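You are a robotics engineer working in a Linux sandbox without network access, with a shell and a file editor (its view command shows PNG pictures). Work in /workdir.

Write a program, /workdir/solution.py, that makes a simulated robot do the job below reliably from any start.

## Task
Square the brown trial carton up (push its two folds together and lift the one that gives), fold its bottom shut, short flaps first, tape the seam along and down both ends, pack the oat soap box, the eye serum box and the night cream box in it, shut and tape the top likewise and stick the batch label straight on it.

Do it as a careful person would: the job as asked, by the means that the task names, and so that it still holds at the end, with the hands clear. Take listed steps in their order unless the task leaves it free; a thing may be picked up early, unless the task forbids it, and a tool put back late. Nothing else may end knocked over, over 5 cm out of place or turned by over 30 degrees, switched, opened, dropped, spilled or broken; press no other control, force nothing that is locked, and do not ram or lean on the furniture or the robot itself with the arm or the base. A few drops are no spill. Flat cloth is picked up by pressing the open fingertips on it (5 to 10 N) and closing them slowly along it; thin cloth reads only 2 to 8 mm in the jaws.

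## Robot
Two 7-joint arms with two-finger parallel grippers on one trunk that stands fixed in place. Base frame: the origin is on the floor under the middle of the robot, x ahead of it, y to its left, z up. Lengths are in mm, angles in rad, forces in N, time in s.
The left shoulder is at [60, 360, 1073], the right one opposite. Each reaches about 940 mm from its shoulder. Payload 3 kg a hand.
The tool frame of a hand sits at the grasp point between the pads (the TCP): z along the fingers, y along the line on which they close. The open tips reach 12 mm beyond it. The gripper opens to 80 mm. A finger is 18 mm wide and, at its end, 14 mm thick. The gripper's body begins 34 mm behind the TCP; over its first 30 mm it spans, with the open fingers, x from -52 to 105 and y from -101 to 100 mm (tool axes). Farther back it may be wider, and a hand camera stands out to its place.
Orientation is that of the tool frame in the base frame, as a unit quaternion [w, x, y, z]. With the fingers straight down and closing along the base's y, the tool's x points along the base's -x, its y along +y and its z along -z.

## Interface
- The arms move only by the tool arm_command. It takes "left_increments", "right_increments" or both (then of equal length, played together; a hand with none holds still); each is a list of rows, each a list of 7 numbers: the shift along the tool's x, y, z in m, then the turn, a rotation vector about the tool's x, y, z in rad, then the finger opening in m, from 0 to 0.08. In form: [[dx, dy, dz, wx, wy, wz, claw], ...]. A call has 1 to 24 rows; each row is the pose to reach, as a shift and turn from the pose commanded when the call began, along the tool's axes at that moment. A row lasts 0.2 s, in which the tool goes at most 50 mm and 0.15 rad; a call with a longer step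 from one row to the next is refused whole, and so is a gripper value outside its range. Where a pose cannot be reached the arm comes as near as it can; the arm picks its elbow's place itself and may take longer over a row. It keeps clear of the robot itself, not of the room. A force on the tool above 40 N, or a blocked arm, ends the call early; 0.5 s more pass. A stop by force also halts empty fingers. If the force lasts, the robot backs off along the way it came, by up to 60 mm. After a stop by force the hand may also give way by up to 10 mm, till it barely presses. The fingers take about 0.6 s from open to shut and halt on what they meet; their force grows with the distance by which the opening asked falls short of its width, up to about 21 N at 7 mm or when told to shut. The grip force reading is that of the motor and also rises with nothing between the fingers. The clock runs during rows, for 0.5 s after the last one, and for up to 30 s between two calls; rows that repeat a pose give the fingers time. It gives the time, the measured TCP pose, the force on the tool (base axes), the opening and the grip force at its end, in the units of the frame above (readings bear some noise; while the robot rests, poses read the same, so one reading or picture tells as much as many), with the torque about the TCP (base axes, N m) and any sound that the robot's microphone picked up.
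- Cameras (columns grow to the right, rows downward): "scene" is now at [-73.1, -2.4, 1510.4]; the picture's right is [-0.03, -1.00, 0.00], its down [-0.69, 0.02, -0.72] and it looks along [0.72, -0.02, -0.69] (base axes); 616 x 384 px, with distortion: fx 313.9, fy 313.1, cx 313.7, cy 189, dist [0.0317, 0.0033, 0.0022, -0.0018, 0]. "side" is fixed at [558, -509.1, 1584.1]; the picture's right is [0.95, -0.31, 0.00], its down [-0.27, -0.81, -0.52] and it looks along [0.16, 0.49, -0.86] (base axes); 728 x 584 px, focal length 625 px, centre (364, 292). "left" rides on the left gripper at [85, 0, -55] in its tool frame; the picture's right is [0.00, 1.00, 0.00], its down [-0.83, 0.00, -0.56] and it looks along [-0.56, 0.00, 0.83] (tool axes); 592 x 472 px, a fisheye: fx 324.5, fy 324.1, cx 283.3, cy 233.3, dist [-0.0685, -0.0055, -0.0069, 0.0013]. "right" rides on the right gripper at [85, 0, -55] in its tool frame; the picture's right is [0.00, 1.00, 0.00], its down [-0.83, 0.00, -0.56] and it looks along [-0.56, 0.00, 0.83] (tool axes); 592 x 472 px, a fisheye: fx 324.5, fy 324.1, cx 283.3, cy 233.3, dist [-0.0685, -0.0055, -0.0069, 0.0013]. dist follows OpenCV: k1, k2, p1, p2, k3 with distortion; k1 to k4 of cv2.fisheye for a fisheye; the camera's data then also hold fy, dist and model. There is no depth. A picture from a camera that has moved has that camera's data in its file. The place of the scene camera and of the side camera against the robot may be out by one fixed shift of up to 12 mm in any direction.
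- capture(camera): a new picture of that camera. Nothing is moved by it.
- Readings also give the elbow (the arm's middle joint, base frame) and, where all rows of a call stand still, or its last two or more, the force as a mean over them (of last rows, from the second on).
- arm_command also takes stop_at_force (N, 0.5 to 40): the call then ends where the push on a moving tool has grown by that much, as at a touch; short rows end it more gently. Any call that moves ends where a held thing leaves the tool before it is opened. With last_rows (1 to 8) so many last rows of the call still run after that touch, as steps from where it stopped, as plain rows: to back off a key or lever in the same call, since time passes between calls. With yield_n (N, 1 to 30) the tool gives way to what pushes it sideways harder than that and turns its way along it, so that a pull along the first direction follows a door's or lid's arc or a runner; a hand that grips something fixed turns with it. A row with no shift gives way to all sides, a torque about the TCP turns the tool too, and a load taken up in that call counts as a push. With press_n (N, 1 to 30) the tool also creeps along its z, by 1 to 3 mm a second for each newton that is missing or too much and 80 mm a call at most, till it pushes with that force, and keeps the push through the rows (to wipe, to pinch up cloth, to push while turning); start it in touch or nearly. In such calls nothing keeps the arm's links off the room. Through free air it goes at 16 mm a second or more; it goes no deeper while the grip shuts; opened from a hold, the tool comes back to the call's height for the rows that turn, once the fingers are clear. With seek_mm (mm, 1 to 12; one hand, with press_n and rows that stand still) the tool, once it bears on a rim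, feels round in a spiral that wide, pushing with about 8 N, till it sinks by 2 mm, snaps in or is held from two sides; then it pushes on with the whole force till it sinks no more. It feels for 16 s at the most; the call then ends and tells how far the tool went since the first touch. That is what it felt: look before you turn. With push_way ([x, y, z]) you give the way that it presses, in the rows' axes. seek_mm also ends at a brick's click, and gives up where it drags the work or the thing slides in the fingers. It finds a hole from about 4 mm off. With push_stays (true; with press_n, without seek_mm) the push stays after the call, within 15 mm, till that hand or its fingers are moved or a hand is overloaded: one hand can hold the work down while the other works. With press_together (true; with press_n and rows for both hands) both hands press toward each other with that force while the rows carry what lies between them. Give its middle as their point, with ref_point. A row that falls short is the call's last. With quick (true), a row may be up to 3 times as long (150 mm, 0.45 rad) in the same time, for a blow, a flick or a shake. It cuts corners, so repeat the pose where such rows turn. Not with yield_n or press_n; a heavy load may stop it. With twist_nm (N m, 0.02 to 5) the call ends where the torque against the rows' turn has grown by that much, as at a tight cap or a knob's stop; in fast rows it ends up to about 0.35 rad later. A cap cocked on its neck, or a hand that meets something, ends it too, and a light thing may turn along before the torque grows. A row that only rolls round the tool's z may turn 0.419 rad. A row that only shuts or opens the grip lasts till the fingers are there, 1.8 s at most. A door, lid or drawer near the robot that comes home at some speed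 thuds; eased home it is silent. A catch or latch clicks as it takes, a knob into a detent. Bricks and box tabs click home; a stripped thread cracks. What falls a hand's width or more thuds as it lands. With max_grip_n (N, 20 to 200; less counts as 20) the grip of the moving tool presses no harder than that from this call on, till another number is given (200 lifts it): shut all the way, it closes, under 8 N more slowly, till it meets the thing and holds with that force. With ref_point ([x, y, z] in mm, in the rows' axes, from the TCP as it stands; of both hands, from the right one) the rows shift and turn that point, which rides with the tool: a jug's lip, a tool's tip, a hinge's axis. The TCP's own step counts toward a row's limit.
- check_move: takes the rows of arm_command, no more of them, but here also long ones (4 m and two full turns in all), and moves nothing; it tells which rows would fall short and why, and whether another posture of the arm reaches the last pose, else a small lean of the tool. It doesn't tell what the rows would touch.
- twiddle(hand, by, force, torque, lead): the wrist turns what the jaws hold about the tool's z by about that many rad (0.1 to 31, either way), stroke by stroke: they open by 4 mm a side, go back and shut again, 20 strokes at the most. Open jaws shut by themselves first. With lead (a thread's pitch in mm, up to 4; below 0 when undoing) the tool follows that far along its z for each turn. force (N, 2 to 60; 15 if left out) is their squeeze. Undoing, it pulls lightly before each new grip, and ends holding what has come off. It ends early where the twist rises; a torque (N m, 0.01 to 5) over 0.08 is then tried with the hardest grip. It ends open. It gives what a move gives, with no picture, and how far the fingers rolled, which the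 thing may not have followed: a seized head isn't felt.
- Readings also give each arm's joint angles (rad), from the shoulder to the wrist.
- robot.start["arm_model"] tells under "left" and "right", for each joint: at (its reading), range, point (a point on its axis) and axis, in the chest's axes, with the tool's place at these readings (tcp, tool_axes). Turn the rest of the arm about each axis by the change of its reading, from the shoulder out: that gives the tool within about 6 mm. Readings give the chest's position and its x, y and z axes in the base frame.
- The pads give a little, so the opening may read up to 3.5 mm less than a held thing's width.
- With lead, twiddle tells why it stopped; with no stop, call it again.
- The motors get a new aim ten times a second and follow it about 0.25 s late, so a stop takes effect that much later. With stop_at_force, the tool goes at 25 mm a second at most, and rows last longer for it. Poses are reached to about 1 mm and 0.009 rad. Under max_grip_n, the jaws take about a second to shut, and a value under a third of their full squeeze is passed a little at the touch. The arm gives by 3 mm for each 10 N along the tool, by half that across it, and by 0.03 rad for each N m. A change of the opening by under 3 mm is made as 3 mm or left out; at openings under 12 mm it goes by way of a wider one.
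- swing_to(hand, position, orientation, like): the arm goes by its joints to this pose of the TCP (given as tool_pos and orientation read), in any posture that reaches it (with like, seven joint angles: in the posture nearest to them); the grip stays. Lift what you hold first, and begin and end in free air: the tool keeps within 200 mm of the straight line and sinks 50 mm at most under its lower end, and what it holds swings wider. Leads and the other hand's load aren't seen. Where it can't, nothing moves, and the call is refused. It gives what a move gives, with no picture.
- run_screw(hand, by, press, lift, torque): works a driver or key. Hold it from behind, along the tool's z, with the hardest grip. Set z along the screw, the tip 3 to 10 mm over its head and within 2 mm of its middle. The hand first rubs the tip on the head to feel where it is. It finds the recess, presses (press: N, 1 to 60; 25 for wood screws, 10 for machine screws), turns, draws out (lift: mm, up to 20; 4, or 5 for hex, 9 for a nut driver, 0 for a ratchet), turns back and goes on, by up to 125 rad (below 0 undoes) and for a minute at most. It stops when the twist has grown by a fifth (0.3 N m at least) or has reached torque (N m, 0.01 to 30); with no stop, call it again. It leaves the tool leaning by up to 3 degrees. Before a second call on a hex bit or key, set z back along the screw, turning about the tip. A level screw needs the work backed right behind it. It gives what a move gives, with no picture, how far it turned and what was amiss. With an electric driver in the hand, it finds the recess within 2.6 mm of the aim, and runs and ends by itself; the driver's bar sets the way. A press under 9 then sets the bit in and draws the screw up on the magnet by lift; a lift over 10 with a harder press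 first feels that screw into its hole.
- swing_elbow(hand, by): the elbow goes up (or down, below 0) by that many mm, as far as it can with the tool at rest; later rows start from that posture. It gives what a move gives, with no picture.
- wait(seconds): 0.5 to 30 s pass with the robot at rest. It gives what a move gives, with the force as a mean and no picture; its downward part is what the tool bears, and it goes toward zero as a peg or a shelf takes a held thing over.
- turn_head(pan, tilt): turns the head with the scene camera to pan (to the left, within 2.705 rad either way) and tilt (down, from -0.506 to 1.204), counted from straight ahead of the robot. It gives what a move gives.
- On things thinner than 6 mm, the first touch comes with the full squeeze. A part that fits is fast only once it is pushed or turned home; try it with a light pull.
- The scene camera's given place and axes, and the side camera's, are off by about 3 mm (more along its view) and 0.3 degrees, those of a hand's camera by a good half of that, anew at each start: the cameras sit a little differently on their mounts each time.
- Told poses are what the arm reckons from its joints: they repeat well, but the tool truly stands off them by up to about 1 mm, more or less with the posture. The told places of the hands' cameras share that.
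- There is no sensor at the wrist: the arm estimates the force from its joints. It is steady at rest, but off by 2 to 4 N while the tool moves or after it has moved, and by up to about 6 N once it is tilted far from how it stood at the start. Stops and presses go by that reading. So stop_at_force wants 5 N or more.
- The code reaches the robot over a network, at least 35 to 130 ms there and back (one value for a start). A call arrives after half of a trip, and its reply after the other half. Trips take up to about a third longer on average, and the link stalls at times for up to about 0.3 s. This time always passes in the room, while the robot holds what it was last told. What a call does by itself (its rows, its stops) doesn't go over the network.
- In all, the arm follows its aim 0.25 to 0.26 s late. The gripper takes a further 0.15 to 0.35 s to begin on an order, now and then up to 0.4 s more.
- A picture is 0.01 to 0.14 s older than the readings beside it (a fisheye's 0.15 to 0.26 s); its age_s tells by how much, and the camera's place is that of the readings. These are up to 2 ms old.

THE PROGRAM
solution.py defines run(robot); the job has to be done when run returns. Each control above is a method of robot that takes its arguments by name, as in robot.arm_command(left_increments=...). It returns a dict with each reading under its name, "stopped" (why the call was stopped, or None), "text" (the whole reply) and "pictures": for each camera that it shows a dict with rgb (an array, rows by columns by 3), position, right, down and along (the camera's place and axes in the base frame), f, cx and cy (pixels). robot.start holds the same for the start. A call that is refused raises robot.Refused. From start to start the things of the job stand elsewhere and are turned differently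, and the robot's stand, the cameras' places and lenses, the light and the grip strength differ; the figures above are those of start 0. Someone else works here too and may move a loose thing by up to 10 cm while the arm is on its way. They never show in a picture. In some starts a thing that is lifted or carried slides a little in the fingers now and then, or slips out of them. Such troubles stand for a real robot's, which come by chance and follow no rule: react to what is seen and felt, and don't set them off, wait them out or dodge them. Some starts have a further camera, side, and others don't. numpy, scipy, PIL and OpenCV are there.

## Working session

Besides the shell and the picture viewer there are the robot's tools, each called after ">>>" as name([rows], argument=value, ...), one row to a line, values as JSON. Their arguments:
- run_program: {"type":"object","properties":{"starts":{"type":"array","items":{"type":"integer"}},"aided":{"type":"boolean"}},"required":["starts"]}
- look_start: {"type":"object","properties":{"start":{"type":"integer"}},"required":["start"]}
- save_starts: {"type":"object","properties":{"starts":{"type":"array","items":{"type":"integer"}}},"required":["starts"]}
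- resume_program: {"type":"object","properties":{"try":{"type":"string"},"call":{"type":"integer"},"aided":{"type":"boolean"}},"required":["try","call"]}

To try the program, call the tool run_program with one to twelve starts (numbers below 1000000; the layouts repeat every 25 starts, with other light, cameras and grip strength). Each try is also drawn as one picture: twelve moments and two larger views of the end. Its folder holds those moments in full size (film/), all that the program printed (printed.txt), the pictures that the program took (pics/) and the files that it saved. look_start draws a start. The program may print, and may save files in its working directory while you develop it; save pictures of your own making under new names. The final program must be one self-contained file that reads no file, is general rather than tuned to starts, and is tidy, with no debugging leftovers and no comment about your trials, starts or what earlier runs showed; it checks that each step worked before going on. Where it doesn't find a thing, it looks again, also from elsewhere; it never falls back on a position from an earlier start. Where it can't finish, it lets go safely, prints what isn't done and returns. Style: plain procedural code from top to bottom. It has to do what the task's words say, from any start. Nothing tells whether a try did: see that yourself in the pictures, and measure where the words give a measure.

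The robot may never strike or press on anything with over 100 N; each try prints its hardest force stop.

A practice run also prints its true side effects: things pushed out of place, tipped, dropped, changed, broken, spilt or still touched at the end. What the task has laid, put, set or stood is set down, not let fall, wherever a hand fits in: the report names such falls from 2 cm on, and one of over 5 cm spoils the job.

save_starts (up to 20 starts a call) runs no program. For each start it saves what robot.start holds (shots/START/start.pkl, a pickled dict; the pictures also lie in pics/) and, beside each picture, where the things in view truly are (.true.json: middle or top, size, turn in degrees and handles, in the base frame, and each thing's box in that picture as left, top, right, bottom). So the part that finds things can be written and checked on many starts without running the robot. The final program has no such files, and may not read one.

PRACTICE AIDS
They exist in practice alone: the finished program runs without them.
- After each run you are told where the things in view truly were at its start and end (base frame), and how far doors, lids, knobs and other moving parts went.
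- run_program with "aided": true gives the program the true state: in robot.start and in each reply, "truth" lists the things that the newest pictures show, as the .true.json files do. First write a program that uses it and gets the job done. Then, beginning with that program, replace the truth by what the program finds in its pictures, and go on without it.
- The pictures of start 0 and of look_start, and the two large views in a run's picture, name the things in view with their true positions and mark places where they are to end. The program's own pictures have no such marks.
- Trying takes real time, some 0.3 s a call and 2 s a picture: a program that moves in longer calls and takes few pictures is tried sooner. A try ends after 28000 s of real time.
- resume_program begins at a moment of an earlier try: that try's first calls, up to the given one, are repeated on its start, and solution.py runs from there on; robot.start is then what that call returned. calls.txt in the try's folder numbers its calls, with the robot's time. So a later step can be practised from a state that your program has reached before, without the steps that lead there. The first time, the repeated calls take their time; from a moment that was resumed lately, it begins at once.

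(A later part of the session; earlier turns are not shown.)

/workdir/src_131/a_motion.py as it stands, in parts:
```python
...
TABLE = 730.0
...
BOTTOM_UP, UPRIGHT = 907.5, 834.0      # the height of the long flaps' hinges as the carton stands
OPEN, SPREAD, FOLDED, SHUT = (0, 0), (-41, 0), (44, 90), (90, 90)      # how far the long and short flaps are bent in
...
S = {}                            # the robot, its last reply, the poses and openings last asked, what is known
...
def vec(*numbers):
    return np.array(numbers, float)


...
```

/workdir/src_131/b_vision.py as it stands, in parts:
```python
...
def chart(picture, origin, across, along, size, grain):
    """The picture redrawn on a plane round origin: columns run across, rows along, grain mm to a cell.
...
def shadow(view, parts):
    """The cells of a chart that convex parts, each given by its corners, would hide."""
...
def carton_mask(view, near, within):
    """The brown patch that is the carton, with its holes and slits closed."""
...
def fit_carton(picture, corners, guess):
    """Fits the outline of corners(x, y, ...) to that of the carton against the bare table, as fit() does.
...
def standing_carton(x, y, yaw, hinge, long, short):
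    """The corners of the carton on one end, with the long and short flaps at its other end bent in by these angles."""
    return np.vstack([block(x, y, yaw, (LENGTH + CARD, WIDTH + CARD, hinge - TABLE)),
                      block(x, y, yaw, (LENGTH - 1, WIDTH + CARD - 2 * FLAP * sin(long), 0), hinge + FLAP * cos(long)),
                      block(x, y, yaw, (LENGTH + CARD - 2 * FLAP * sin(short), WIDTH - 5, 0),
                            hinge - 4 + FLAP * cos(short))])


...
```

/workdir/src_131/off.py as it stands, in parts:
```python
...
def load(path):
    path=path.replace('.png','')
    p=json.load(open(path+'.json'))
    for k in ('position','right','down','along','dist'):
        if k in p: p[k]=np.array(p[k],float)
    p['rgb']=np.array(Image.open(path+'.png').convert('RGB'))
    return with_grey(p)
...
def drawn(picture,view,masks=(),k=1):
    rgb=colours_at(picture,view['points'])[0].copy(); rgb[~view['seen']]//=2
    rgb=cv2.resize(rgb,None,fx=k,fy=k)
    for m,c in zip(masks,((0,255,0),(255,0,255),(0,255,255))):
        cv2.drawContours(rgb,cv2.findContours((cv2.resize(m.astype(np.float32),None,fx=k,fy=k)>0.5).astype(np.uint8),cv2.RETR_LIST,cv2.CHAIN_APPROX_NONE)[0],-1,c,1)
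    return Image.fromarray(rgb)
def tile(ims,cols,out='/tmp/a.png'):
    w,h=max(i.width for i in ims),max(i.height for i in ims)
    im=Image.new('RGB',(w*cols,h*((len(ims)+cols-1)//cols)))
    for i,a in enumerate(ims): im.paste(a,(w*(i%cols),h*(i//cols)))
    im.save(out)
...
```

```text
truly, at the start (base frame, mm): oat soap box middle [752.0, -198.0, 745.0], turned 66.0 degrees; brown trial carton inside top [661.0, 310.0, 808.0], turned -104.0 degrees; eye serum box middle [802.0, -38.0, 747.0], turned 96.0 degrees; night cream box middle [671.0, -24.0, 750.0], turned 63.0 degrees; batch label middle [696.0, 505.0, 805.0], turned -94.0 degrees; brown trial carton left bottom flap middle [630.0, 354.0, 738.0], turned to 0.0 degrees (shut 90.0, open 0.0); brown trial carton front bottom flap middle [618.0, 321.0, 732.0], turned to 0.0 degrees (shut 90.0, open 0.0); label feeder middle [722.0, 503.0, 767.0], turned -94.0 degrees; brown trial carton right bottom flap middle [577.0, 140.0, 734.0], turned to -0.0 degrees (shut 90.0, open 0.0); brown trial carton right wall middle [659.0, 119.0, 734.0], turned to 2.0 degrees (shut 90.0, open 0.0); brown trial carton left wall middle [713.0, 333.0, 738.0], turned to 2.0 degrees (shut 90.0, open 0.0); brown trial carton back bottom flap middle [582.0, 175.0, 741.0], turned to 0.0 degrees (shut 90.0, open 0.0); brown trial carton back wall middle [668.0, 154.0, 741.0], turned to 178.0 degrees (shut 90.0, open 0.0); brown trial carton right top flap middle [742.0, 99.0, 734.0], turned to -0.0 degrees (shut 90.0, open 0.0); brown trial carton back top flap middle [754.0, 132.0, 741.0], turned to 0.0 degrees (shut 90.0, open 0.0)
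truly, at the end (base frame, mm): brown trial carton middle [784.0, 25.0, 782.0], turned -91.0 degrees; oat soap box middle [676.0, 25.0, 748.0], turned 180.0 degrees; brown trial carton inside top [707.0, 26.0, 738.0], turned -91.0 degrees; eye serum box middle [688.0, 25.0, 786.0], turned -180.0 degrees; night cream box middle [752.0, 25.0, 754.0], turned 0.0 degrees; batch label middle [673.0, 26.0, 835.0], turned 179.0 degrees; label feeder middle [722.0, 503.0, 767.0], turned -94.0 degrees
truly, parts that move: brown trial carton left bottom flap turns from 90 (shut) to 0 (open) degrees: 0 at the start, 0 to 150.5 on the way, 89.7 at the end; brown trial carton front bottom flap turns from 90 (shut) to 0 (open) degrees: 0 at the start, -76 to 90.3 on the way, 90 at the end; brown trial carton right bottom flap turns from 90 (shut) to 0 (open) degrees: -0 at the start, -0 to 153.6 on the way, 89.7 at the end; brown trial carton right wall turns from 90 (shut) to 0 (open) degrees: 2 at the start, 2 to 135 on the way, 89.4 at the end; brown trial carton left wall turns from 90 (shut) to 0 (open) degrees: 2 at the start, 2 to 135 on the way, 89.4 at the end; brown trial carton back bottom flap turns from 90 (shut) to 0 (open) degrees: 0 at the start, -74.3 to 90.3 on the way, 90 at the end; brown trial carton back wall turns from 90 (shut) to 0 (open) degrees: 178 at the start, 45 to 178 on the way, 90.6 at the end; brown trial carton right top flap turns from 90 (shut) to 0 (open) degrees: -0 at the start, -0 to 152.7 on the way, 89.9 at the end
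The carton is packed, taped and labelled.

start 730: the program ran to its end; ended at 1303 s after 599 calls; force stops 0; side effects: none; picture: runs/131_start730/film.png
truly, at the start (base frame, mm): brown trial carton middle [682.0, 85.0, 732.0], turned -76.0 degrees; oat soap box middle [796.0, -222.0, 745.0], turned 121.0 degrees; brown trial carton inside top [639.0, 75.0, 808.0], turned -76.0 degrees; eye serum box middle [794.0, -347.0, 747.0], turned -157.0 degrees; night cream box middle [609.0, -287.0, 750.0], turned 179.0 degrees; batch label middle [678.0, 305.0, 805.0], turned -94.0 degrees; label feeder middle [704.0, 303.0, 767.0], turned -94.0 degrees; brown trial carton left bottom flap middle [592.0, 100.0, 738.0], turned to 0.0 degrees (shut 90.0, open 0.0); brown trial carton left wall middle [674.0, 119.0, 738.0], turned to 2.0 degrees (shut 90.0, open 0.0); brown trial carton front bottom flap middle [596.0, 65.0, 732.0], turned to 0.0 degrees (shut 90.0, open 0.0); brown trial carton left top flap middle [757.0, 139.0, 738.0], turned to 0.0 degrees (shut 90.0, open 0.0); brown trial carton front top flap middle [769.0, 106.0, 732.0], turned to 0.0 degrees (shut 90.0, open 0.0); blue tape gun middle [764.0, 469.0, 759.0], turned 10.0 degrees; brown trial carton back bottom flap middle [631.0, -81.0, 741.0], turned to 0.0 degrees (shut 90.0, open 0.0); brown trial carton back wall middle [717.0, -60.0, 741.0], turned to 178.0 degrees (shut 90.0, open 0.0); brown trial carton back top flap middle [804.0, -40.0, 741.0], turned to 0.0 degrees (shut 90.0, open 0.0)
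truly, at the end (base frame, mm): brown trial carton middle [705.0, -7.0, 782.0], turned -142.0 degrees; oat soap box middle [694.0, -201.0, 745.0], turned -86.0 degrees; brown trial carton inside top [657.0, 54.0, 738.0], turned -142.0 degrees; eye serum box middle [818.0, -498.0, 747.0], turned 170.0 degrees; night cream box middle [711.0, -498.0, 750.0], turned 78.0 degrees; batch label middle [678.0, 305.0, 805.0], turned -94.0 degrees; brown trial carton back top flap middle [593.0, 132.0, 862.0], turned to -40.0 degrees (shut 90.0, open 0.0); label feeder middle [704.0, 303.0, 767.0], turned -94.0 degrees; blue tape gun middle [773.0, 513.0, 759.0], turned 10.0 degrees; brown trial carton left top flap middle [744.0, 122.0, 867.0], turned to 0.0 degrees (shut 90.0, open 0.0); brown trial carton back wall middle [608.0, 113.0, 782.0], turned to 90.9 degrees (shut 90.0, open 0.0)
truly, parts that move: brown trial carton left bottom flap turns from 90 (shut) to 0 (open) degrees: 0 at the start, 0 to 150 on the way, 89.7 at the end; brown trial carton left wall turns from 90 (shut) to 0 (open) degrees: 2 at the start, 2 to 135 on the way, 89.1 at the end; brown trial carton front bottom flap turns from 90 (shut) to 0 (open) degrees: 0 at the start, -75.5 to 90.3 on the way, 90 at the end; brown trial carton left top flap turns from 90 (shut) to 0 (open) degrees: 0 at the start, 0 to 0 on the way, 0 at the end; brown trial carton front top flap turns from 90 (shut) to 0 (open) degrees: 0 at the start, -74.2 to 1.9 on the way, -39.1 at the end; brown trial carton back bottom flap turns from 90 (shut) to 0 (open) degrees: 0 at the start, -74.5 to 90.3 on the way, 90 at the end; brown trial carton back wall turns from 90 (shut) to 0 (open) degrees: 178 at the start, 45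 to 178 on the way, 90.9 at the end; brown trial carton back top flap turns from 90 (shut) to 0 (open) degrees: 0 at the start, -75.5 to 1.3 on the way, -40 at the end
Stopped: the carton does not slide into place. Not done: pack the oat soap box, pack the night cream box, pack the eye serum box, fold the top shut, tape the top, slide the carton clear, lay the label on, press the label down, put the tape gun back, take the hands clear.
```

View /workdir/runs/131_start725/film.png

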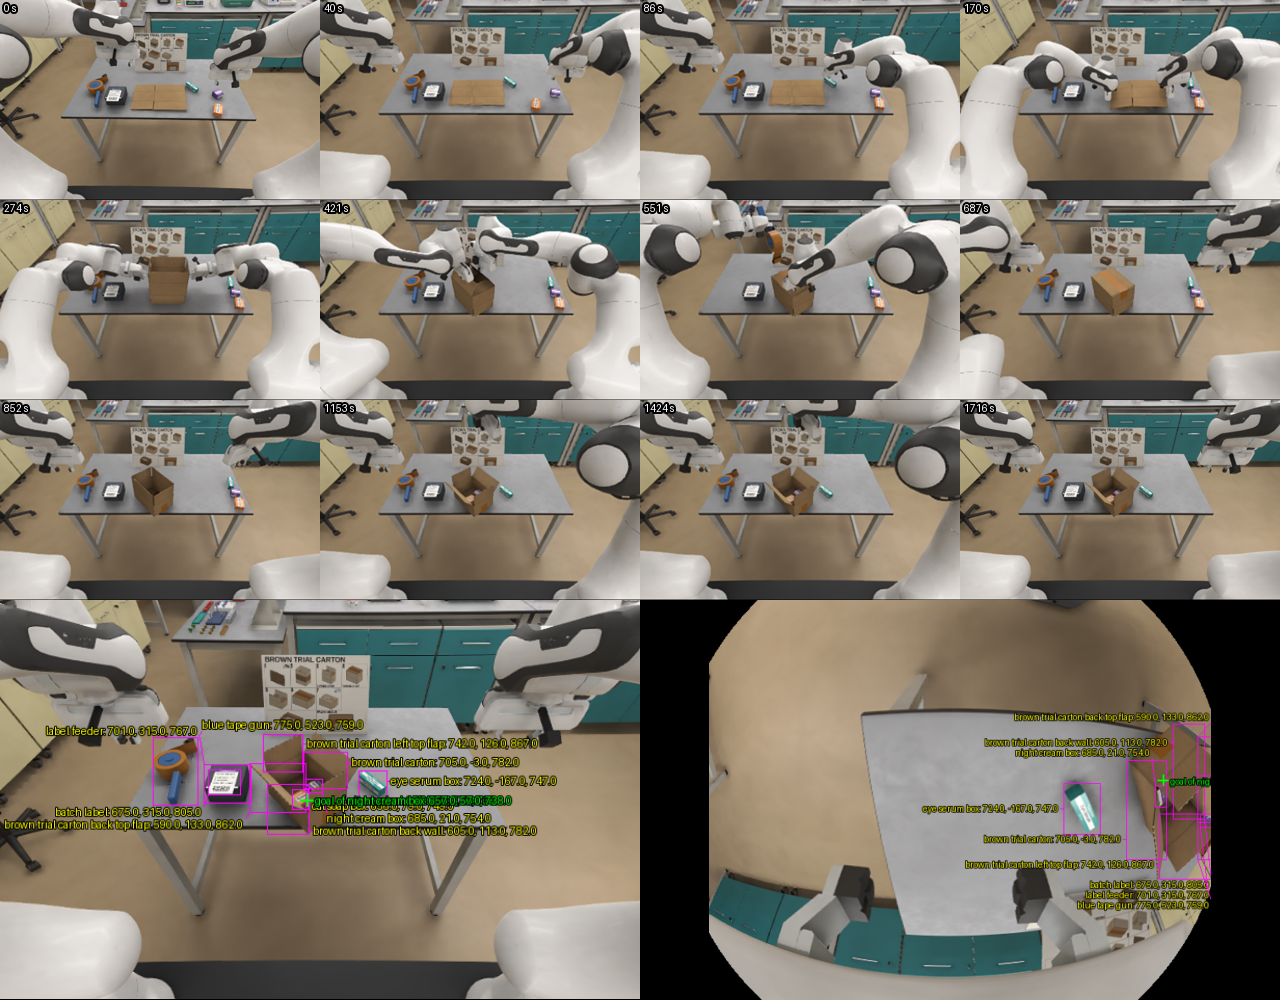

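View /workdir/runs/131_start730/film.png

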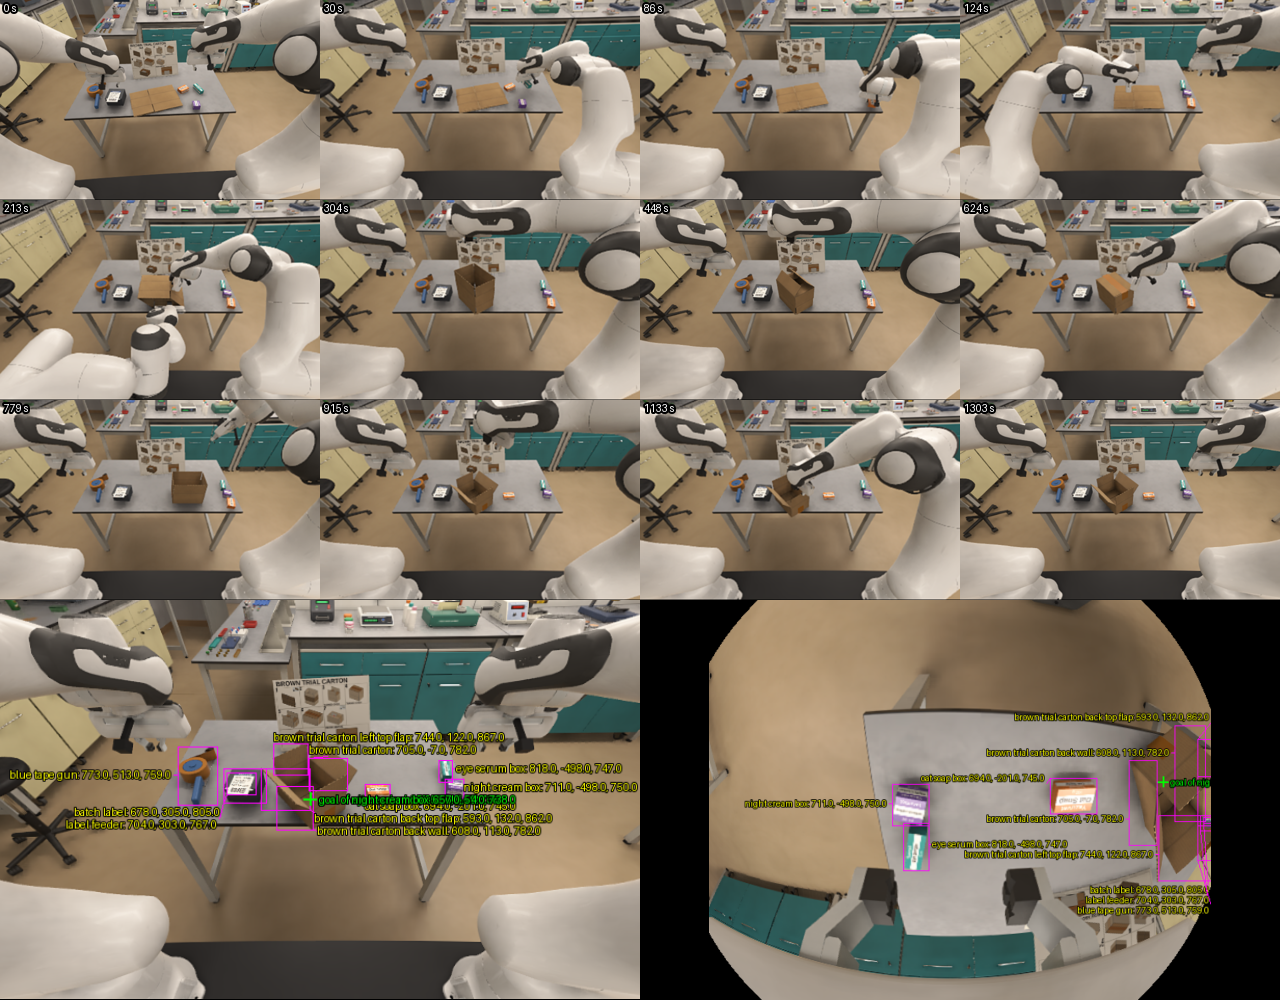

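```bash
cd /workdir/src; sed -n '/^def find_carton/,/^def [a-z_]*(.*flat/p' d_erect.py | head -60; sed -n '/^def work_place/,/^def place_in_the_open/p' d_erect.py; grep -n '^def ' d_erect.py
```

```text
def find_carton(hinge, *bends):
    """Finds the standing carton. Returns which of these bends its upper flaps have."""
    return carton_shape(*[(standing_carton, hinge, *bend) for bend in bends])[2:]


def quarter_turn(before, after, height, offset, roll, goal):
    """Turns the carton from the shape before to the shape after.

    The hands set it down more exactly than the camera sees it, so the difference corrects later pictures.
    """
    if S["again"] and carton_shape(before, after) == after:
        return
    tumble(level(S["carton"][0], height), S["carton"][1], offset, roll, goal)
    S["carton"] = level(goal, TABLE), 90.0
    rest("left")
    need(carton_shape(before, after) == after, "the carton has not turned with the hands")
    error = S["carton"][0] - level(goal, TABLE)
    if np.linalg.norm(error) < 7:
        S["camera error"] = S["camera error"] + error / 2 @ S["aim"]["right"][1]
        S["carton"] = S["carton"][0] - error / 2, S["carton"][1]


def turn_bottom_up():
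    goal = vec(705, S["carton"][0][1], BOTTOM_UP - 52)
    quarter_turn((lying_tube, 90), (standing_carton, BOTTOM_UP, *OPEN), TABLE + 78.5, vec(-20, 0, 40), -35, goal)


def turn_on_its_side():
    goal = level(open_place(360, 360), TABLE + 78.5)
    quarter_turn((standing_carton, BOTTOM_UP, *SHUT), (lying_carton,), BOTTOM_UP - 51.5, vec(-40, 0, 10), -35, goal)


def turn_upright():
    goal = level(open_place(360, 360), UPRIGHT - 51.5)
    quarter_turn((lying_carton,), (standing_carton, UPRIGHT, *OPEN), TABLE + 78.5, vec(-25, 0, 40), -65, goal)


def work_place():
    return vec(np.clip(S["front"] + 100, 655, 697), 55, TABLE)


def open_place(least=380, most=520):
    """Where the carton has room for a hand at each end, between the parked boxes and the label feeder."""
    return vec(705, S["edge"] + np.clip(-S["edge"], least + 15, most + 15), TABLE)


def slide_by_flap(goal, yaw, turn, out, top):
    """Takes the carton by an upright flap, out from its middle at an angle to the seam, and slides it."""
    def on_flap(middle, way, z):
        return level(middle + heading(way + turn) * out, z), facing(way + turn + 90)
    middle, way = S["carton"]
    travel("right", on_flap(middle, way, top + 30), top + 80, claw=44)
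    need(not feel("right", on_flap(middle, way, top - 7)[0]), "the flap was not where it seemed")
    move("right", claw=0)
    show("flap", "right")  #DEV
    need(gap("right") > 0.7, "the flap was missed")
    follow({"right": [on_flap(middle + (goal - middle) * t, way + (yaw - way) * t, top - 6.5)
                      for t in np.linspace(0.1, 1, 10)]}, step=10, turn=0.06)
    move("right", claw=44)
    shift("right", 50 * UP, step=20)
def work_place():
    return vec(np.clip(S["front"] + 100, 655, 697), 55, TABLE)


def open_place(least=380, most=520):
    """Where the carton has room for a hand at each end, between the parked boxes and the label feeder."""
    return vec(705, S["edge"] + np.clip(-S["edge"], least + 15, most + 15), TABLE)


def slide_by_flap(goal, yaw, turn, out, top):
    """Takes the carton by an upright flap, out from its middle at an angle to the seam, and slides it."""
    def on_flap(middle, way, z):
        return level(middle + heading(way + turn) * out, z), facing(way + turn + 90)
    middle, way = S["carton"]
    travel("right", on_flap(middle, way, top + 30), top + 80, claw=44)
    need(not feel("right", on_flap(middle, way, top - 7)[0]), "the flap was not where it seemed")
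    move("right", claw=0)
    show("flap", "right")  #DEV
    need(gap("right") > 0.7, "the flap was missed")
    follow({"right": [on_flap(middle + (goal - middle) * t, way + (yaw - way) * t, top - 6.5)
                      for t in np.linspace(0.1, 1, 10)]}, step=10, turn=0.06)
    move("right", claw=44)
    shift("right", 50 * UP, step=20)


def facing_tips(turn, out, z, carton=None):
    """Poses with the two hands' fingertips opposite each other, out from the carton's middle.

    With turn 0 they are on the line of the seam, with turn 90 across it. The wrists lean apart where the hands
    are close, and together where the far one would be out of reach.
    """
    middle, yaw = carton or S["carton"]
    tilt = np.interp(out, (46, 58, 87, 132, 152), (12, 10, 3, -4, -12))
    return [by_tip(level(middle + heading(way) * out, z), facing(way, tilt)) for way in (yaw + turn, yaw + turn + 180)]


def slide_by_ends(goal, yaw, top):
    """Takes the carton by its end walls, between the fingers of both hands, and slides it."""
    middle, way = S["carton"]
    rest(*HANDS, posture=ELBOW_OUT)
    travel_both(facing_tips(0, END + 24, top + 40), top + 100, claw=70)
    both([facing_tips(0, END + 24, top - 26)], step=12)
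    both([facing_tips(0, END + 7, top - 26)], step=5)
    show("vice")  #DEV
    both([facing_tips(0, END + 7, top - 26, (middle + (goal - middle) * t, way + (yaw - way) * t))
          for t in np.linspace(0.1, 1, 10)], step=10, turn=0.06)
    both([facing_tips(0, END + 24, z, (goal, yaw)) for z in (top - 26, top + 70)], step=15)
    rest(*HANDS)


def stands_at(goal, yaw):
    return np.linalg.norm(S["carton"][0] - goal) < 13 and abs(S["carton"][1] - yaw) < 3.5


def place_carton(hinge, goal, yaw, *bends):
    """Finds the standing carton and slides it to a place and azimuth. Returns which of these bends its flaps have."""
    for _ in range(5):
        bend = find_carton(hinge, *bends)
        if stands_at(goal, yaw):
            return bend
        if bend == OPEN:
            slide_by_flap(goal, yaw, 90, WIDTH / 2, hinge + FLAP)
        elif bend == SPREAD:
            slide_by_flap(goal, yaw, 180, LENGTH / 2, hinge + FLAP - 4)
        else:
            slide_by_ends(goal, yaw, hinge + 1)
        S["carton"] = goal, yaw
    raise RuntimeError("the carton does not slide into place")


def place_for_work(hinge, *bends):
    return place_carton(hinge, work_place(), SLANT, *bends)


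def place_in_the_open(hinge):
5:def find_flat(near=None):
18:def on_flat(hand, middle, yaw, z):
24:def drag_flat(hands, middle, yaw, goal, goal_yaw):
41:def fetch_carton():
57:def squeeze(way, inward, up, newtons, step):
64:def on_right_wall(angle, under=14.0):
72:def on_left_fold(angle):
80:def pop_open():
118:def bend_square():
146:def tube_shows():
162:def square_carton():
177:def clasping(pinch, yaw, roll, half):
186:def span():
192:def tumble(middle, yaw, offset, roll, goal):
215:def carton_shows(*shapes):
234:def carton_shape(*shapes):
240:def find_carton(hinge, *bends):
245:def quarter_turn(before, after, height, offset, roll, goal):
262:def turn_bottom_up():
267:def turn_on_its_side():
272:def turn_upright():
277:def work_place():
281:def open_place(least=380, most=520):
286:def slide_by_flap(goal, yaw, turn, out, top):
302:def facing_tips(turn, out, z, carton=None):
313:def slide_by_ends(goal, yaw, top):
327:def stands_at(goal, yaw):
331:def place_carton(hinge, goal, yaw, *bends):
347:def place_for_work(hinge, *bends):
351:def place_in_the_open(hinge):
357:def spread_long_flaps(hinge):
367:def open_out(hinge):
376:def fold_short_flaps(hinge):
390:def fold_long_flaps(hinge):
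400:def fold_flaps(hinge):
```

```bash
cd /workdir/src; cat b_vision.py | sed -n 1,260p
```

```text
# ---------------------------------------------------------------- seeing

def project(picture, points):
    """Pixel places (column, row) of points, and whether they lie in the picture."""
    d = points - picture["position"]
    x, y, z = d @ picture["right"], d @ picture["down"], d @ picture["along"]
    k = picture.get("dist", np.zeros(5))
    if picture.get("model") == "fisheye":
        r = np.maximum(np.hypot(x, y), 1e-9)
        a = np.minimum(np.arctan2(r, z), 1.4)
        scale = a * (1 + k[0] * a**2 + k[1] * a**4 + k[2] * a**6 + k[3] * a**8) / r
        u, v = x * scale, y * scale
        clear = (a < 0.93) & (v < 0.24)      # inside the lens's circle and above the hand's own fingers
    else:
        x, y = np.clip(x / np.maximum(z, 1e-3), -3, 3), np.clip(y / np.maximum(z, 1e-3), -3, 3)
        r2 = x * x + y * y
        scale = 1 + k[0] * r2 + k[1] * r2**2 + k[4] * r2**3
        u = x * scale + 2 * k[2] * x * y + k[3] * (r2 + 2 * x * x)
        v = y * scale + k[2] * (r2 + 2 * y * y) + 2 * k[3] * x * y
        clear = z > 0
    column, row = picture["f"] * u + picture["cx"], picture.get("fy", picture["f"]) * v + picture["cy"]
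    rows, columns = picture["rgb"].shape[:2]
    return column, row, clear & (column >= 1) & (column < columns - 2) & (row >= 1) & (row < rows - 2)


def colours_at(picture, points):
    column, row, seen = project(picture, points)
    return cv2.remap(picture["rgb"], column.astype(np.float32), row.astype(np.float32), cv2.INTER_LINEAR), seen


def snapshot(camera):
    """A new picture, with the colour that the grey table has in it."""
    if camera != "scene":
        pause(0.5)
    picture = dict(S["robot"].capture(camera=camera)["pictures"][camera])
    if camera == "right":
        picture["position"] = picture["position"] - S["aim"]["right"][1] @ S["camera error"]
    return with_grey(picture)


def with_grey(picture):
    xs, ys = np.meshgrid(np.arange(610, 900, 4.0), np.arange(-550, 850, 4.0))
    rgb, seen = colours_at(picture, np.dstack([xs, ys, np.full_like(xs, TABLE)]))
    rgb = rgb[seen & (rgb.min(2) > 70)].astype(float)
    tint = 1 - rgb.min(1) / rgb.max(1)
    dull = rgb[tint <= np.percentile(tint, 10) + 0.08] if len(rgb) > 200 else np.full((1, 3), 150.0)
    picture["grey"] = np.median(dull, axis=0)
    return picture


def chart(picture, origin, across, along, size, grain):
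    """The picture redrawn on a plane round origin: columns run across, rows along, grain mm to a cell.

    Its colours are given against the table's grey; "burnt" counts the channels of a cell that are overexposed.
    """
    us, vs = [np.arange(-half, half + grain / 2, grain) for half in size]
    points = origin + us[None, :, None] * across + vs[:, None, None] * along
    rgb, seen = colours_at(picture, points)
    rgb = cv2.GaussianBlur(rgb.astype(np.float32), (0, 0), 0.8)
    burnt, rgb = (rgb > 244).sum(2), (rgb + 4) / (picture["grey"] + 4)
    return {"eye": vec(*picture["position"]), "points": points, "seen": seen, "grain": grain, "across": across,
            "along": along, "light": rgb.mean(2), "red": np.log(rgb[..., 0] / rgb[..., 1]),
            "yellow": np.log(rgb[..., 1] / rgb[..., 2]), "burnt": burnt}


def from_above(picture, middle, size, grain, z=TABLE):
    """A chart of the level plane z, round the place where middle shows against that plane."""
    eye = vec(*picture["position"])
    return chart(picture, eye + (middle - eye) * (z - eye[2]) / (middle[2] - eye[2]), X, Y, size, grain)


def tinted(view, colour):
    red, yellow, light, burnt = view["red"], view["yellow"], view["light"], view["burnt"]
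    lit = view["seen"] & (light > 0.16)
    return lit & {"brown": (red * 0.5 + yellow * 0.87 > 0.22) & (yellow > 0.15) & (red > 0.05),
                  "orange": (red > 0.2) & (red - 0.5 * yellow > 0.1) & (yellow > 0.08) | (yellow > 0.46) & (burnt > 0),
                  "tape": (red > 0.36) & (yellow > 0.5),
                  "teal": (red < -0.2) & (yellow > 0.3 * red),
                  "purple": (yellow < -0.17) & (red > 0.06),
                  "blue": (yellow < -0.12) & (red < -0.07) & (yellow < 0.45 * red),
                  "pale": (np.hypot(red, yellow) > 0.09) & ((light > 1.05) | (burnt > 0)),
                  "grey": np.hypot(red, yellow) < 0.15,
                  "white": (np.hypot(red, yellow) < 0.2) & ((light > 1.2) | (burnt == 3))}[colour]


def patches(view, mask, join=0.0, least=100.0):
    """The parts of a mask, largest first; those less than join apart count as one."""
    mask = cv2.morphologyEx(mask.astype(np.uint8), cv2.MORPH_OPEN, np.ones((2, 2), np.uint8))
    size = 2 * int(join / view["grain"] / 2) + 1
    count, labels = cv2.connectedComponents(
        cv2.dilate(mask, cv2.getStructuringElement(cv2.MORPH_ELLIPSE, (size, size))))
    areas = np.bincount(labels[mask > 0], minlength=count) * view["grain"] ** 2
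    return [(labels == k) & (mask > 0) for k in np.argsort(-areas) if k and areas[k] >= least]


def filled(mask):
    """The convex outline of a mask, filled."""
    hull = cv2.convexHull(cv2.findNonZero(mask.astype(np.uint8)))
    return cv2.fillConvexPoly(np.zeros(mask.shape, np.uint8), hull, 1) > 0


def raised(view, point, z):
    """Where the line of sight through a point of a chart passes the height z."""
    return view["eye"] + (point - view["eye"]) * (z - view["eye"][2]) / (point[2] - view["eye"][2])


def shadow(view, parts):
    """The cells of a chart that convex parts, each given by its corners, would hide."""
    eye, corner = view["eye"], view["points"][0, 0]
    normal = np.cross(view["across"], view["along"])
    image = np.zeros(view["seen"].shape, np.uint8)
    for part in parts:
        d = part - eye
        d = eye - corner + d * ((corner - eye) @ normal / (d @ normal))[:, None]
        cells = np.clip(np.column_stack([d @ view["across"], d @ view["along"]]) / view["grain"], -9000, 9000)
        cv2.fillConvexPoly(image, cv2.convexHull(np.round(cells * 16).astype(np.int32)), 255, cv2.LINE_AA, 4)
    return cv2.erode(image, np.ones((3, 3), np.uint8)) / np.float32(510) + image / np.float32(510)


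def fit(view, mask, trusted, shape, guess, blurs=(12, 5, 2)):
    """The numbers for which shape(*numbers) best covers a mask, and the share of the two that then agrees."""
    numbers, target = vec(*guess), mask.astype(np.float32)
    for blur in blurs:
        def misfit(values):
            return cv2.GaussianBlur((shadow(view, shape(*values)) - target) * trusted, (0, 0),
                                    blur / view["grain"])[::2, ::2].ravel()
        for _ in range(8):
            now = misfit(numbers)
            slopes = np.column_stack([(misfit(numbers + d) - now) / 0.7 for d in 0.7 * np.eye(len(numbers))])
            change = -np.linalg.solve(slopes.T @ slopes + 1e-3 * np.eye(len(numbers)), slopes.T @ now)
            numbers += change / max(1.0, np.abs(change).max() / (2 * blur))
            if np.abs(change).max() < 0.04 * blur:
                break
    drawn = shadow(view, shape(*numbers)) > 0.5
    return numbers, (drawn & mask & trusted).sum() / max(1, ((drawn | mask) & trusted).sum())


def block(x, y, yaw, size, bottom=TABLE):
    """The corners of an upright block."""
    return np.array([vec(x, y, bottom + c * size[2]) + heading(yaw) * a * size[0] + heading(yaw + 90) * b * size[1]
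                     for a in (-0.5, 0.5) for b in (-0.5, 0.5) for c in (0, 1)])


def over_table(view, margin=8.0):
    points = view["points"]
    return view["seen"] & (points[..., 0] > S["front"] + margin) & (points[..., 1] > S["edge"] + margin)


def look_down(hand, p, height, way=180.0):
    """A picture of the hand's camera from above p, or from as near to there as the arm reaches."""
    travel(hand, drawn_in(hand, (level(p, height), facing(way))), height)
    return snapshot(hand)


def overview(picture):
    return chart(picture, vec(760, 150, TABLE), X, Y, (300, 800), 3.0)


def table_edges(picture):
    """The x of the table's front edge and the y of its right edge."""
    view = overview(picture)
    bare = tinted(view, "grey") & (view["light"] > 0.6)
    xs, ys = view["points"][0, :, 0], view["points"][:, 0, 1]
    rise = np.cumsum(bare[(ys > -330) & (ys < 620)].mean(0)[::-1] - 0.22)[::-1]
    front = xs[np.argmax(rise)]
    rise = np.cumsum(bare[ys < 0][:, (xs > front + 20) & (xs < front + 300)].mean(1)[::-1] - 0.4)[::-1]
    return front, ys[np.argmax(rise)]


def spot_box(picture, name):
    """Roughly where a box lies, from a picture of the whole table; None if it does not show."""
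    colour, size = BOXES[name]
    view = overview(picture)
    mask = tinted(view, colour) & over_table(view, -10) & (view["points"][..., 0] < 990)
    found = [raised(view, view["points"][part].mean(0), TABLE + 0.8 * size[2]) for part in patches(view, mask, 30, 400)]
    found = [p for p in found if p[1] < S["edge"] + 750]
    return found[0] if found else None


def fit_box(view, mask, length, width, height):
    """The box that has this outline, lying on its face or on its side; None if neither fits."""
    middle = raised(view, view["points"][mask].mean(0), TABLE + height / 2)
    (_, _), (a, b), slant = cv2.minAreaRect(cv2.findNonZero(mask.astype(np.uint8)))
    tries = []
    for size, doubt in (((length, width, height), 0.0), ((length, height, width), 0.03)):
        for more in (0, 45, 90, 135) if length == width else (90 * (a < b),):
            (x, y, yaw), share = fit(view, mask, view["seen"], lambda x, y, yaw: [block(x, y, yaw, size)],
                                     (*middle[:2], slant + more), (5, 2))
            if view["seen"][shadow(view, [block(x, y, yaw, size)]) > 0.5].mean() > 0.9:
                tries.append((share - doubt, (vec(x, y, TABLE), yaw, size)))
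        if tries and max(share for share, _ in tries) > 0.9:
            break
    share, box = max(tries, key=lambda result: result[0], default=(0, None))
    return box if share > 0.8 else None


def locate_box(picture, name, near):
    """A box as (middle of its foot, azimuth of its length, size as it lies); None if it does not show in full.

    Glare may bleach its glossy top, so pale or white cells that touch its colour are tried as parts of it.
    """
    colour, size = BOXES[name]
    view = from_above(picture, level(near, TABLE + size[2]), (200, 200), 1.25)
    found = patches(view, tinted(view, colour) & over_table(view, -30), 36, 300)
    pale, white = tinted(view, "pale") & over_table(view, 0), tinted(view, "white")
    for glare in (pale, pale | white, white) if found else ():
        parts = cv2.connectedComponents((found[0] | glare).astype(np.uint8))[1]
        box = fit_box(view, filled(np.isin(parts, parts[found[0]])), *size)
        if box:
            return box
    return None


def carton_mask(view, near, within):
    """The brown patch that is the carton, with its holes and slits closed."""
    around = np.linalg.norm(view["points"][..., :2] - near[:2], axis=2) < within
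    brown = (tinted(view, "brown") & over_table(view) & around).astype(np.uint8)
    size = 2 * int(4 / view["grain"]) + 1
    brown = cv2.morphologyEx(brown, cv2.MORPH_CLOSE, np.ones((size, size), np.uint8))
    found = patches(view, brown, 0, 8000)
    if not found:
        return None
    outline = cv2.findContours(found[0].astype(np.uint8), cv2.RETR_EXTERNAL, cv2.CHAIN_APPROX_SIMPLE)[0]
    return cv2.drawContours(np.zeros(brown.shape, np.uint8), outline, -1, 1, -1) > 0


def locate_flat(picture):
    """The middle of the flat carton and the azimuth from its right fold to its left; None if it does not show."""
    view = overview(picture)
    mask = carton_mask(view, vec(720, S["edge"] + 550), 520)
    if mask is None:
        return None
    middle = view["points"][mask].mean(0)
    slant = wrap(cv2.minAreaRect(cv2.findNonZero(mask.astype(np.uint8)))[2], 90) + 90
    view = chart(picture, middle, X, Y, (230, 260), 2.0)
    mask = carton_mask(view, middle, 260)
    if mask is None:
        return None
    size = (FLAT, WALL + 2 * FLAP - 1, 8)
    (x, y, yaw), share = fit(view, mask, over_table(view), lambda x, y, yaw: [block(x, y, yaw, size)],
                             (*middle[:2], slant))
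    return (vec(x, y, TABLE), yaw) if share > 0.9 else None


def look_from(hand, eye, way=0.0, tilt=-21.0):
    """A picture taken with the hand's camera at eye; by default it looks straight down."""
    r = facing(way, tilt)
    pose = drawn_in(hand, (eye - r @ vec(85, 0, -55), r))
    travel(hand, pose, max(pose[0][2] - 60, CLEAR))
    return snapshot(hand)


def fit_carton(picture, corners, guess):
    """Fits the outline of corners(x, y, ...) to that of the carton against the bare table, as fit() does.

    A small brown patch that stands out from the outline, such as a box lying against it, is left out.
    """
    view = chart(picture, vec(720, guess[1], TABLE), X, Y, (180, 380), 1.6)
```

```bash
cd /workdir/src; sed -n 215,243p d_erect.py; awk '$2>1040 && $2<1260 {printf "%s %s %s; ", $1, $2, substr($4,1,3)}' ../runs/131_start725/calls.txt; echo; ls ../runs/131_start725/pics | grep png | sort -n | awk -F_ '$1>440' | head -50 | tr '\n' ' '; echo; echo; awk '$2>870 && $2<1080 {printf "%s %s %s; ", $1, $2, substr($4,1,3)}' ../runs/131_start730/calls.txt; echo; ls ../runs/131_start730/pics | grep png | sort -n | awk -F_ '$1>370' | head -50 | tr '\n' ' '
```

```text
def carton_shows(*shapes):
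    """Looks down on the carton with the right hand and notes its place. Returns the shape that it has, or None.

    A shape is a function that gives the carton's corners, with the values that it takes after x, y and yaw.
    """
    middle, yaw = S["carton"]
    for eye in (level(middle, 1300), level(middle - 60 * Y, 1330)):
        picture = look_from("right", eye)
        fits = [fit_carton(picture, lambda x, y, yaw: corners(x, y, yaw, *more), (*middle[:2], yaw))
                for corners, *more in shapes]
        said()  #DEV
        best = np.argmax([share - min(np.linalg.norm(found[:2] - middle[:2]), 30) / 1000 for found, share in fits])
        (x, y, found_yaw), share = fits[best]
        if share > 0.94:
            S["carton"] = vec(x, y, TABLE), found_yaw
            return shapes[best]
    return None


def carton_shape(*shapes):
    shape = carton_shows(*shapes)
    need(shape, "the carton does not stand as it should")
    return shape


def find_carton(hinge, *bends):
    """Finds the standing carton. Returns which of these bends its upper flaps have."""
    return carton_shape(*[(standing_carton, hinge, *bend) for bend in bends])[2:]

449 1041.1 arm; 450 1044.2 arm; 451 1049.0 arm; 452 1050.2 arm; 453 1052.1 arm; 454 1052.9 arm; 455 1054.9 arm; 456 1057.5 arm; 457 1058.4 swi; 458 1060.2 swi; 459 1065.8 arm; 460 1067.8 arm; 461 1068.9 wai; 462 1069.0 cap; 463 1070.2 wai; 464 1070.3 cap; 465 1075.5 arm; 466 1078.8 arm; 467 1079.9 wai; 468 1080.0 cap; 469 1085.5 arm; 470 1086.7 arm; 471 1087.8 wai; 472 1087.9 cap; 473 1091.0 arm; 474 1092.9 swi; 475 1093.0 cap; 476 1096.5 arm; 477 1097.6 wai; 478 1097.7 cap; 479 1099.2 wai; 480 1099.3 cap; 481 1104.8 arm; 482 1107.2 arm; 483 1108.3 wai; 484 1108.5 cap; 485 1109.8 wai; 486 1109.9 cap; 487 1113.3 arm; 488 1118.8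 arm; 489 1120.7 arm; 490 1121.8 wai; 491 1121.9 cap; 492 1123.3 wai; 493 1123.5 cap; 494 1128.9 arm; 495 1131.8 arm; 496 1132.9 wai; 497 1133.0 cap; 498 1134.2 wai; 499 1134.3 cap; 500 1137.8 arm; 501 1143.2 arm; 502 1145.0 arm; 503 1146.1 wai; 504 1146.2 cap; 505 1147.7 wai; 506 1147.8 cap; 507 1153.4 arm; 508 1156.3 arm; 509 1157.4 wai; 510 1157.5 cap; 511 1158.7 wai; 512 1158.8 cap; 513 1162.2 arm; 514 1167.6 arm; 515 1169.5 arm; 516 1170.6 wai; 517 1170.7 cap; 518 1172.1 wai; 519 1172.2 cap; 520 1177.7 arm; 521 1180.5 arm; 522 1181.7 wai; 523 1181.8 cap; 524 1183.0 wai; 525 1183.1 cap; 526 1186.5 arm; 527 1192.0 arm; 528 1193.8 arm; 529 1194.9 wai; 530 1195.0 cap; 531 1196.5 wai; 532 1196.6 cap; 533 1202.1 arm; 534 1204.9 arm; 535 1206.0 wai; 536 1206.1 cap; 537 1207.3 wai; 538 1207.4 cap; 539 1210.8 arm; 540 1216.3 arm; 541 1218.1 arm; 542 1219.2 wai; 543 1219.3 cap; 544 1220.8 wai; 545 1220.9 cap; 546 1221.8 arm; 547 1223.7 arm; 548 1224.5 arm; 549 1226.3 arm; 550 1229.7 arm; 551 1230.6 swi; 552 1235.6 swi; 553 1241.1 arm; 554 1243.1 arm; 555 1244.2 wai; 556 1244.3 cap; 557 1245.5 wai; 558 1245.6 cap; 559 1249.0 arm; 560 1254.5 arm; 561 1256.3 arm; 562 1257.4 wai; 563 1257.5 cap; 564 1258.9 wai; 565 1259.0 cap; 
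443_right.png 462_right.png 464_right.png 467_right.png 469_right.png 473_right.png 490_right.png 492_right.png 495_right.png 497_right.png 501_right.png 520_right.png 522_right.png 526_right.png 530_right.png 533_scene.png 536_right.png 538_right.png 542_right.png 544_right.png 549_right.png 551_right.png 555_right.png 557_right.png 562_right.png 564_right.png 569_right.png 571_right.png 576_right.png 578_right.png 582_right.png 584_right.png 589_right.png 591_right.png 595_right.png 597_right.png 603_right.png 605_right.png 616_right.png 618_right.png 623_right.png 625_right.png 629_right.png 631_right.png 637_right.png 639_right.png 643_right.png 645_right.png 650_right.png 652_right.png 

366 871.1 wai; 367 871.2 cap; 368 872.4 wai; 369 872.5 cap; 370 876.7 arm; 371 880.3 arm; 372 881.4 wai; 373 881.5 cap; 374 883.4 arm; 375 886.3 arm; 376 888.2 arm; 377 889.6 arm; 378 891.2 arm; 379 894.4 arm; 380 897.0 arm; 381 898.2 arm; 382 900.0 arm; 383 900.8 arm; 384 903.4 arm; 385 907.6 arm; 386 908.4 swi; 387 909.2 swi; 388 914.6 arm; 389 916.6 arm; 390 917.7 wai; 391 917.8 cap; 392 920.8 arm; 393 923.0 arm; 394 924.1 arm; 395 926.8 arm; 396 928.1 arm; 397 929.3 arm; 398 932.9 arm; 399 934.0 wai; 400 934.1 cap; 401 937.0 arm; 402 939.2 arm; 403 940.6 arm; 404 943.2 arm; 405 944.8 arm; 406 946.0 arm; 407 949.6 arm; 408 950.7 wai; 409 950.8 cap; 410 953.8 arm; 411 956.0 arm; 412 957.4 arm; 413 960.0 arm; 414 961.2 arm; 415 962.4 arm; 416 966.0 arm; 417 967.1 wai; 418 967.2 cap; 419 970.1 arm; 420 972.3 arm; 421 974.0 arm; 422 976.6 arm; 423 977.8 arm; 424 979.0 arm; 425 982.6 arm; 426 983.7 wai; 427 983.8 cap; 428 986.8 arm; 429 989.0 arm; 430 990.4 arm; 431 993.0 arm; 432 994.1 arm; 433 995.3 arm; 434 996.1 arm; 435 997.9 arm; 436 998.7 arm; 437 1000.5 arm; 438 1005.5 arm; 439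 1006.3 swi; 440 1007.3 swi; 441 1012.7 arm; 442 1014.7 arm; 443 1015.8 wai; 444 1015.9 cap; 445 1018.8 arm; 446 1021.0 arm; 447 1022.7 arm; 448 1025.3 arm; 449 1026.5 arm; 450 1027.7 arm; 451 1031.3 arm; 452 1032.4 wai; 453 1032.5 cap; 454 1035.4 arm; 455 1037.7 arm; 456 1039.0 arm; 457 1041.6 arm; 458 1043.0 arm; 459 1044.2 arm; 460 1047.8 arm; 461 1048.9 wai; 462 1049.0 cap; 463 1051.9 arm; 464 1054.1 arm; 465 1055.5 arm; 466 1058.1 arm; 467 1059.3 arm; 468 1060.5 arm; 469 1064.1 arm; 470 1065.2 wai; 471 1065.3 cap; 472 1068.3 arm; 473 1070.5 arm; 474 1072.2 arm; 475 1074.8 arm; 476 1076.0 arm; 477 1077.2 arm; 
382_right.png 385_right.png 396_right.png 414_right.png 417_right.png 419_right.png 423_right.png 442_right.png 451_right.png 460_right.png 470_right.png 479_right.png 496_right.png 506_right.png 515_right.png 524_right.png 534_right.png 551_right.png 560_right.png 570_right.png 579_right.png 588_right.png 606_right.png 615_right.png 624_right.png 634_right.png 643_right.png 
```

```bash
cd /workdir/src; sed -n 260,300p b_vision.py; cat > /tmp/o1.py <<'EOF'
exec(open('/workdir/src/off.py').read())
S.update(front=555.0, edge=-560.0)
ims=[]
for run, nums, guess in (('131_start730', (417, 442, 451, 460, 470, 479), (657, 55, 39)),):
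    for n in nums:
        p = load(f'/workdir/runs/{run}/pics/{n}_right.png')
        print(n, p['position'], fit_carton(p, lambda x, y, yaw: standing_carton(x, y, yaw, UPRIGHT, *SPREAD), guess))
        view = chart(p, vec(720, 55, TABLE), X, Y, (180, 380), 1.6)
        f, _ = fit_carton(p, lambda x, y, yaw: standing_carton(x, y, yaw, UPRIGHT, *SPREAD), guess)
        m = carton_mask(view, vec(720, 55), 520)
        ims.append(drawn(p, view, (m, shadow(view, standing_carton(*f, UPRIGHT, *SPREAD)))))
tile(ims, 6)
EOF
python3 /tmp/o1.py
```

```text
    view = chart(picture, vec(720, guess[1], TABLE), X, Y, (180, 380), 1.6)
    trusted = over_table(view, 14) & (view["points"][..., 0] < 872) & (view["points"][..., 1] > S["edge"] + 115)
    found = patches(view, tinted(view, "brown") & trusted, 8, 8000)
    if not found:
        return guess, 0.0
    mask = filled(found[0])
    middle = raised(view, view["points"][mask].mean(0), corners(*guess)[:, 2].max() - 20)
    start = guess[:2] if np.linalg.norm(middle[:2] - guess[:2]) < 45 else middle[:2]

    def parts(*values):
        return [corners(*values)]

    numbers, share = fit(view, mask, trusted, parts, (*start, *guess[2:]), (24, 10, 4, 2))
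    near = cv2.dilate(shadow(view, parts(*numbers)), np.ones((7, 7))) > 0.5
    if 600 < (found[0] & ~near).sum() * view["grain"] ** 2 < 6500 and 0.82 < share < 0.96:
        print("    trimmed", numbers, round(share, 3))  #DEV
        numbers, share = fit(view, filled(found[0] & near), trusted, parts, numbers, (4, 2))
    print("    fit", numbers, round(share, 3))  #DEV
    return numbers, share


def lying_tube(x, y, yaw, angle):
    """The corners of the open carton on its side, its end walls at an angle to the table."""
    lean = (WIDTH * cos(angle) / 2) * heading(yaw)
    bottom = block(x, y, yaw, (LENGTH + CARD - 1, WALL + 2 * FLAP - 4, 0))
    return np.vstack([bottom + lean, bottom - lean + UP * (WIDTH * sin(angle) + CARD)])


def lying_carton(x, y, yaw):
    """The corners of the carton on its side, with its bottom shut and its open top toward the robot."""
    return block(*(vec(x, y, 0) + (FLAP - CARD) / 2 * heading(yaw + 90))[:2], yaw,
                 (LENGTH + CARD, WALL + FLAP + 1, WIDTH + CARD))


def standing_carton(x, y, yaw, hinge, long, short):
    """The corners of the carton on one end, with the long and short flaps at its other end bent in by these angles."""
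    return np.vstack([block(x, y, yaw, (LENGTH + CARD, WIDTH + CARD, hinge - TABLE)),
                      block(x, y, yaw, (LENGTH - 1, WIDTH + CARD - 2 * FLAP * sin(long), 0), hinge + FLAP * cos(long)),
                      block(x, y, yaw, (LENGTH + CARD - 2 * FLAP * sin(short), WIDTH - 5, 0),
                            hinge - 4 + FLAP * cos(short))])

417 [ 656.7   53.7 1300.4] (array([657.3,  56.4,  40. ]), np.float64(0.9767579279101832))Traceback (most recent call last):
  File "/tmp/o1.py", line 11, in <module>
    ims.append(drawn(p, view, (m, shadow(view, standing_carton(*f, UPRIGHT, *SPREAD)))))
                                  ~~~~~~^^^^^^^^^^^^^^^^^^^^^^^^^^^^^^^^^^^^^^^^^^^^^
  File "<string>", line 116, in shadow
IndexError: invalid index to scalar variable.
```

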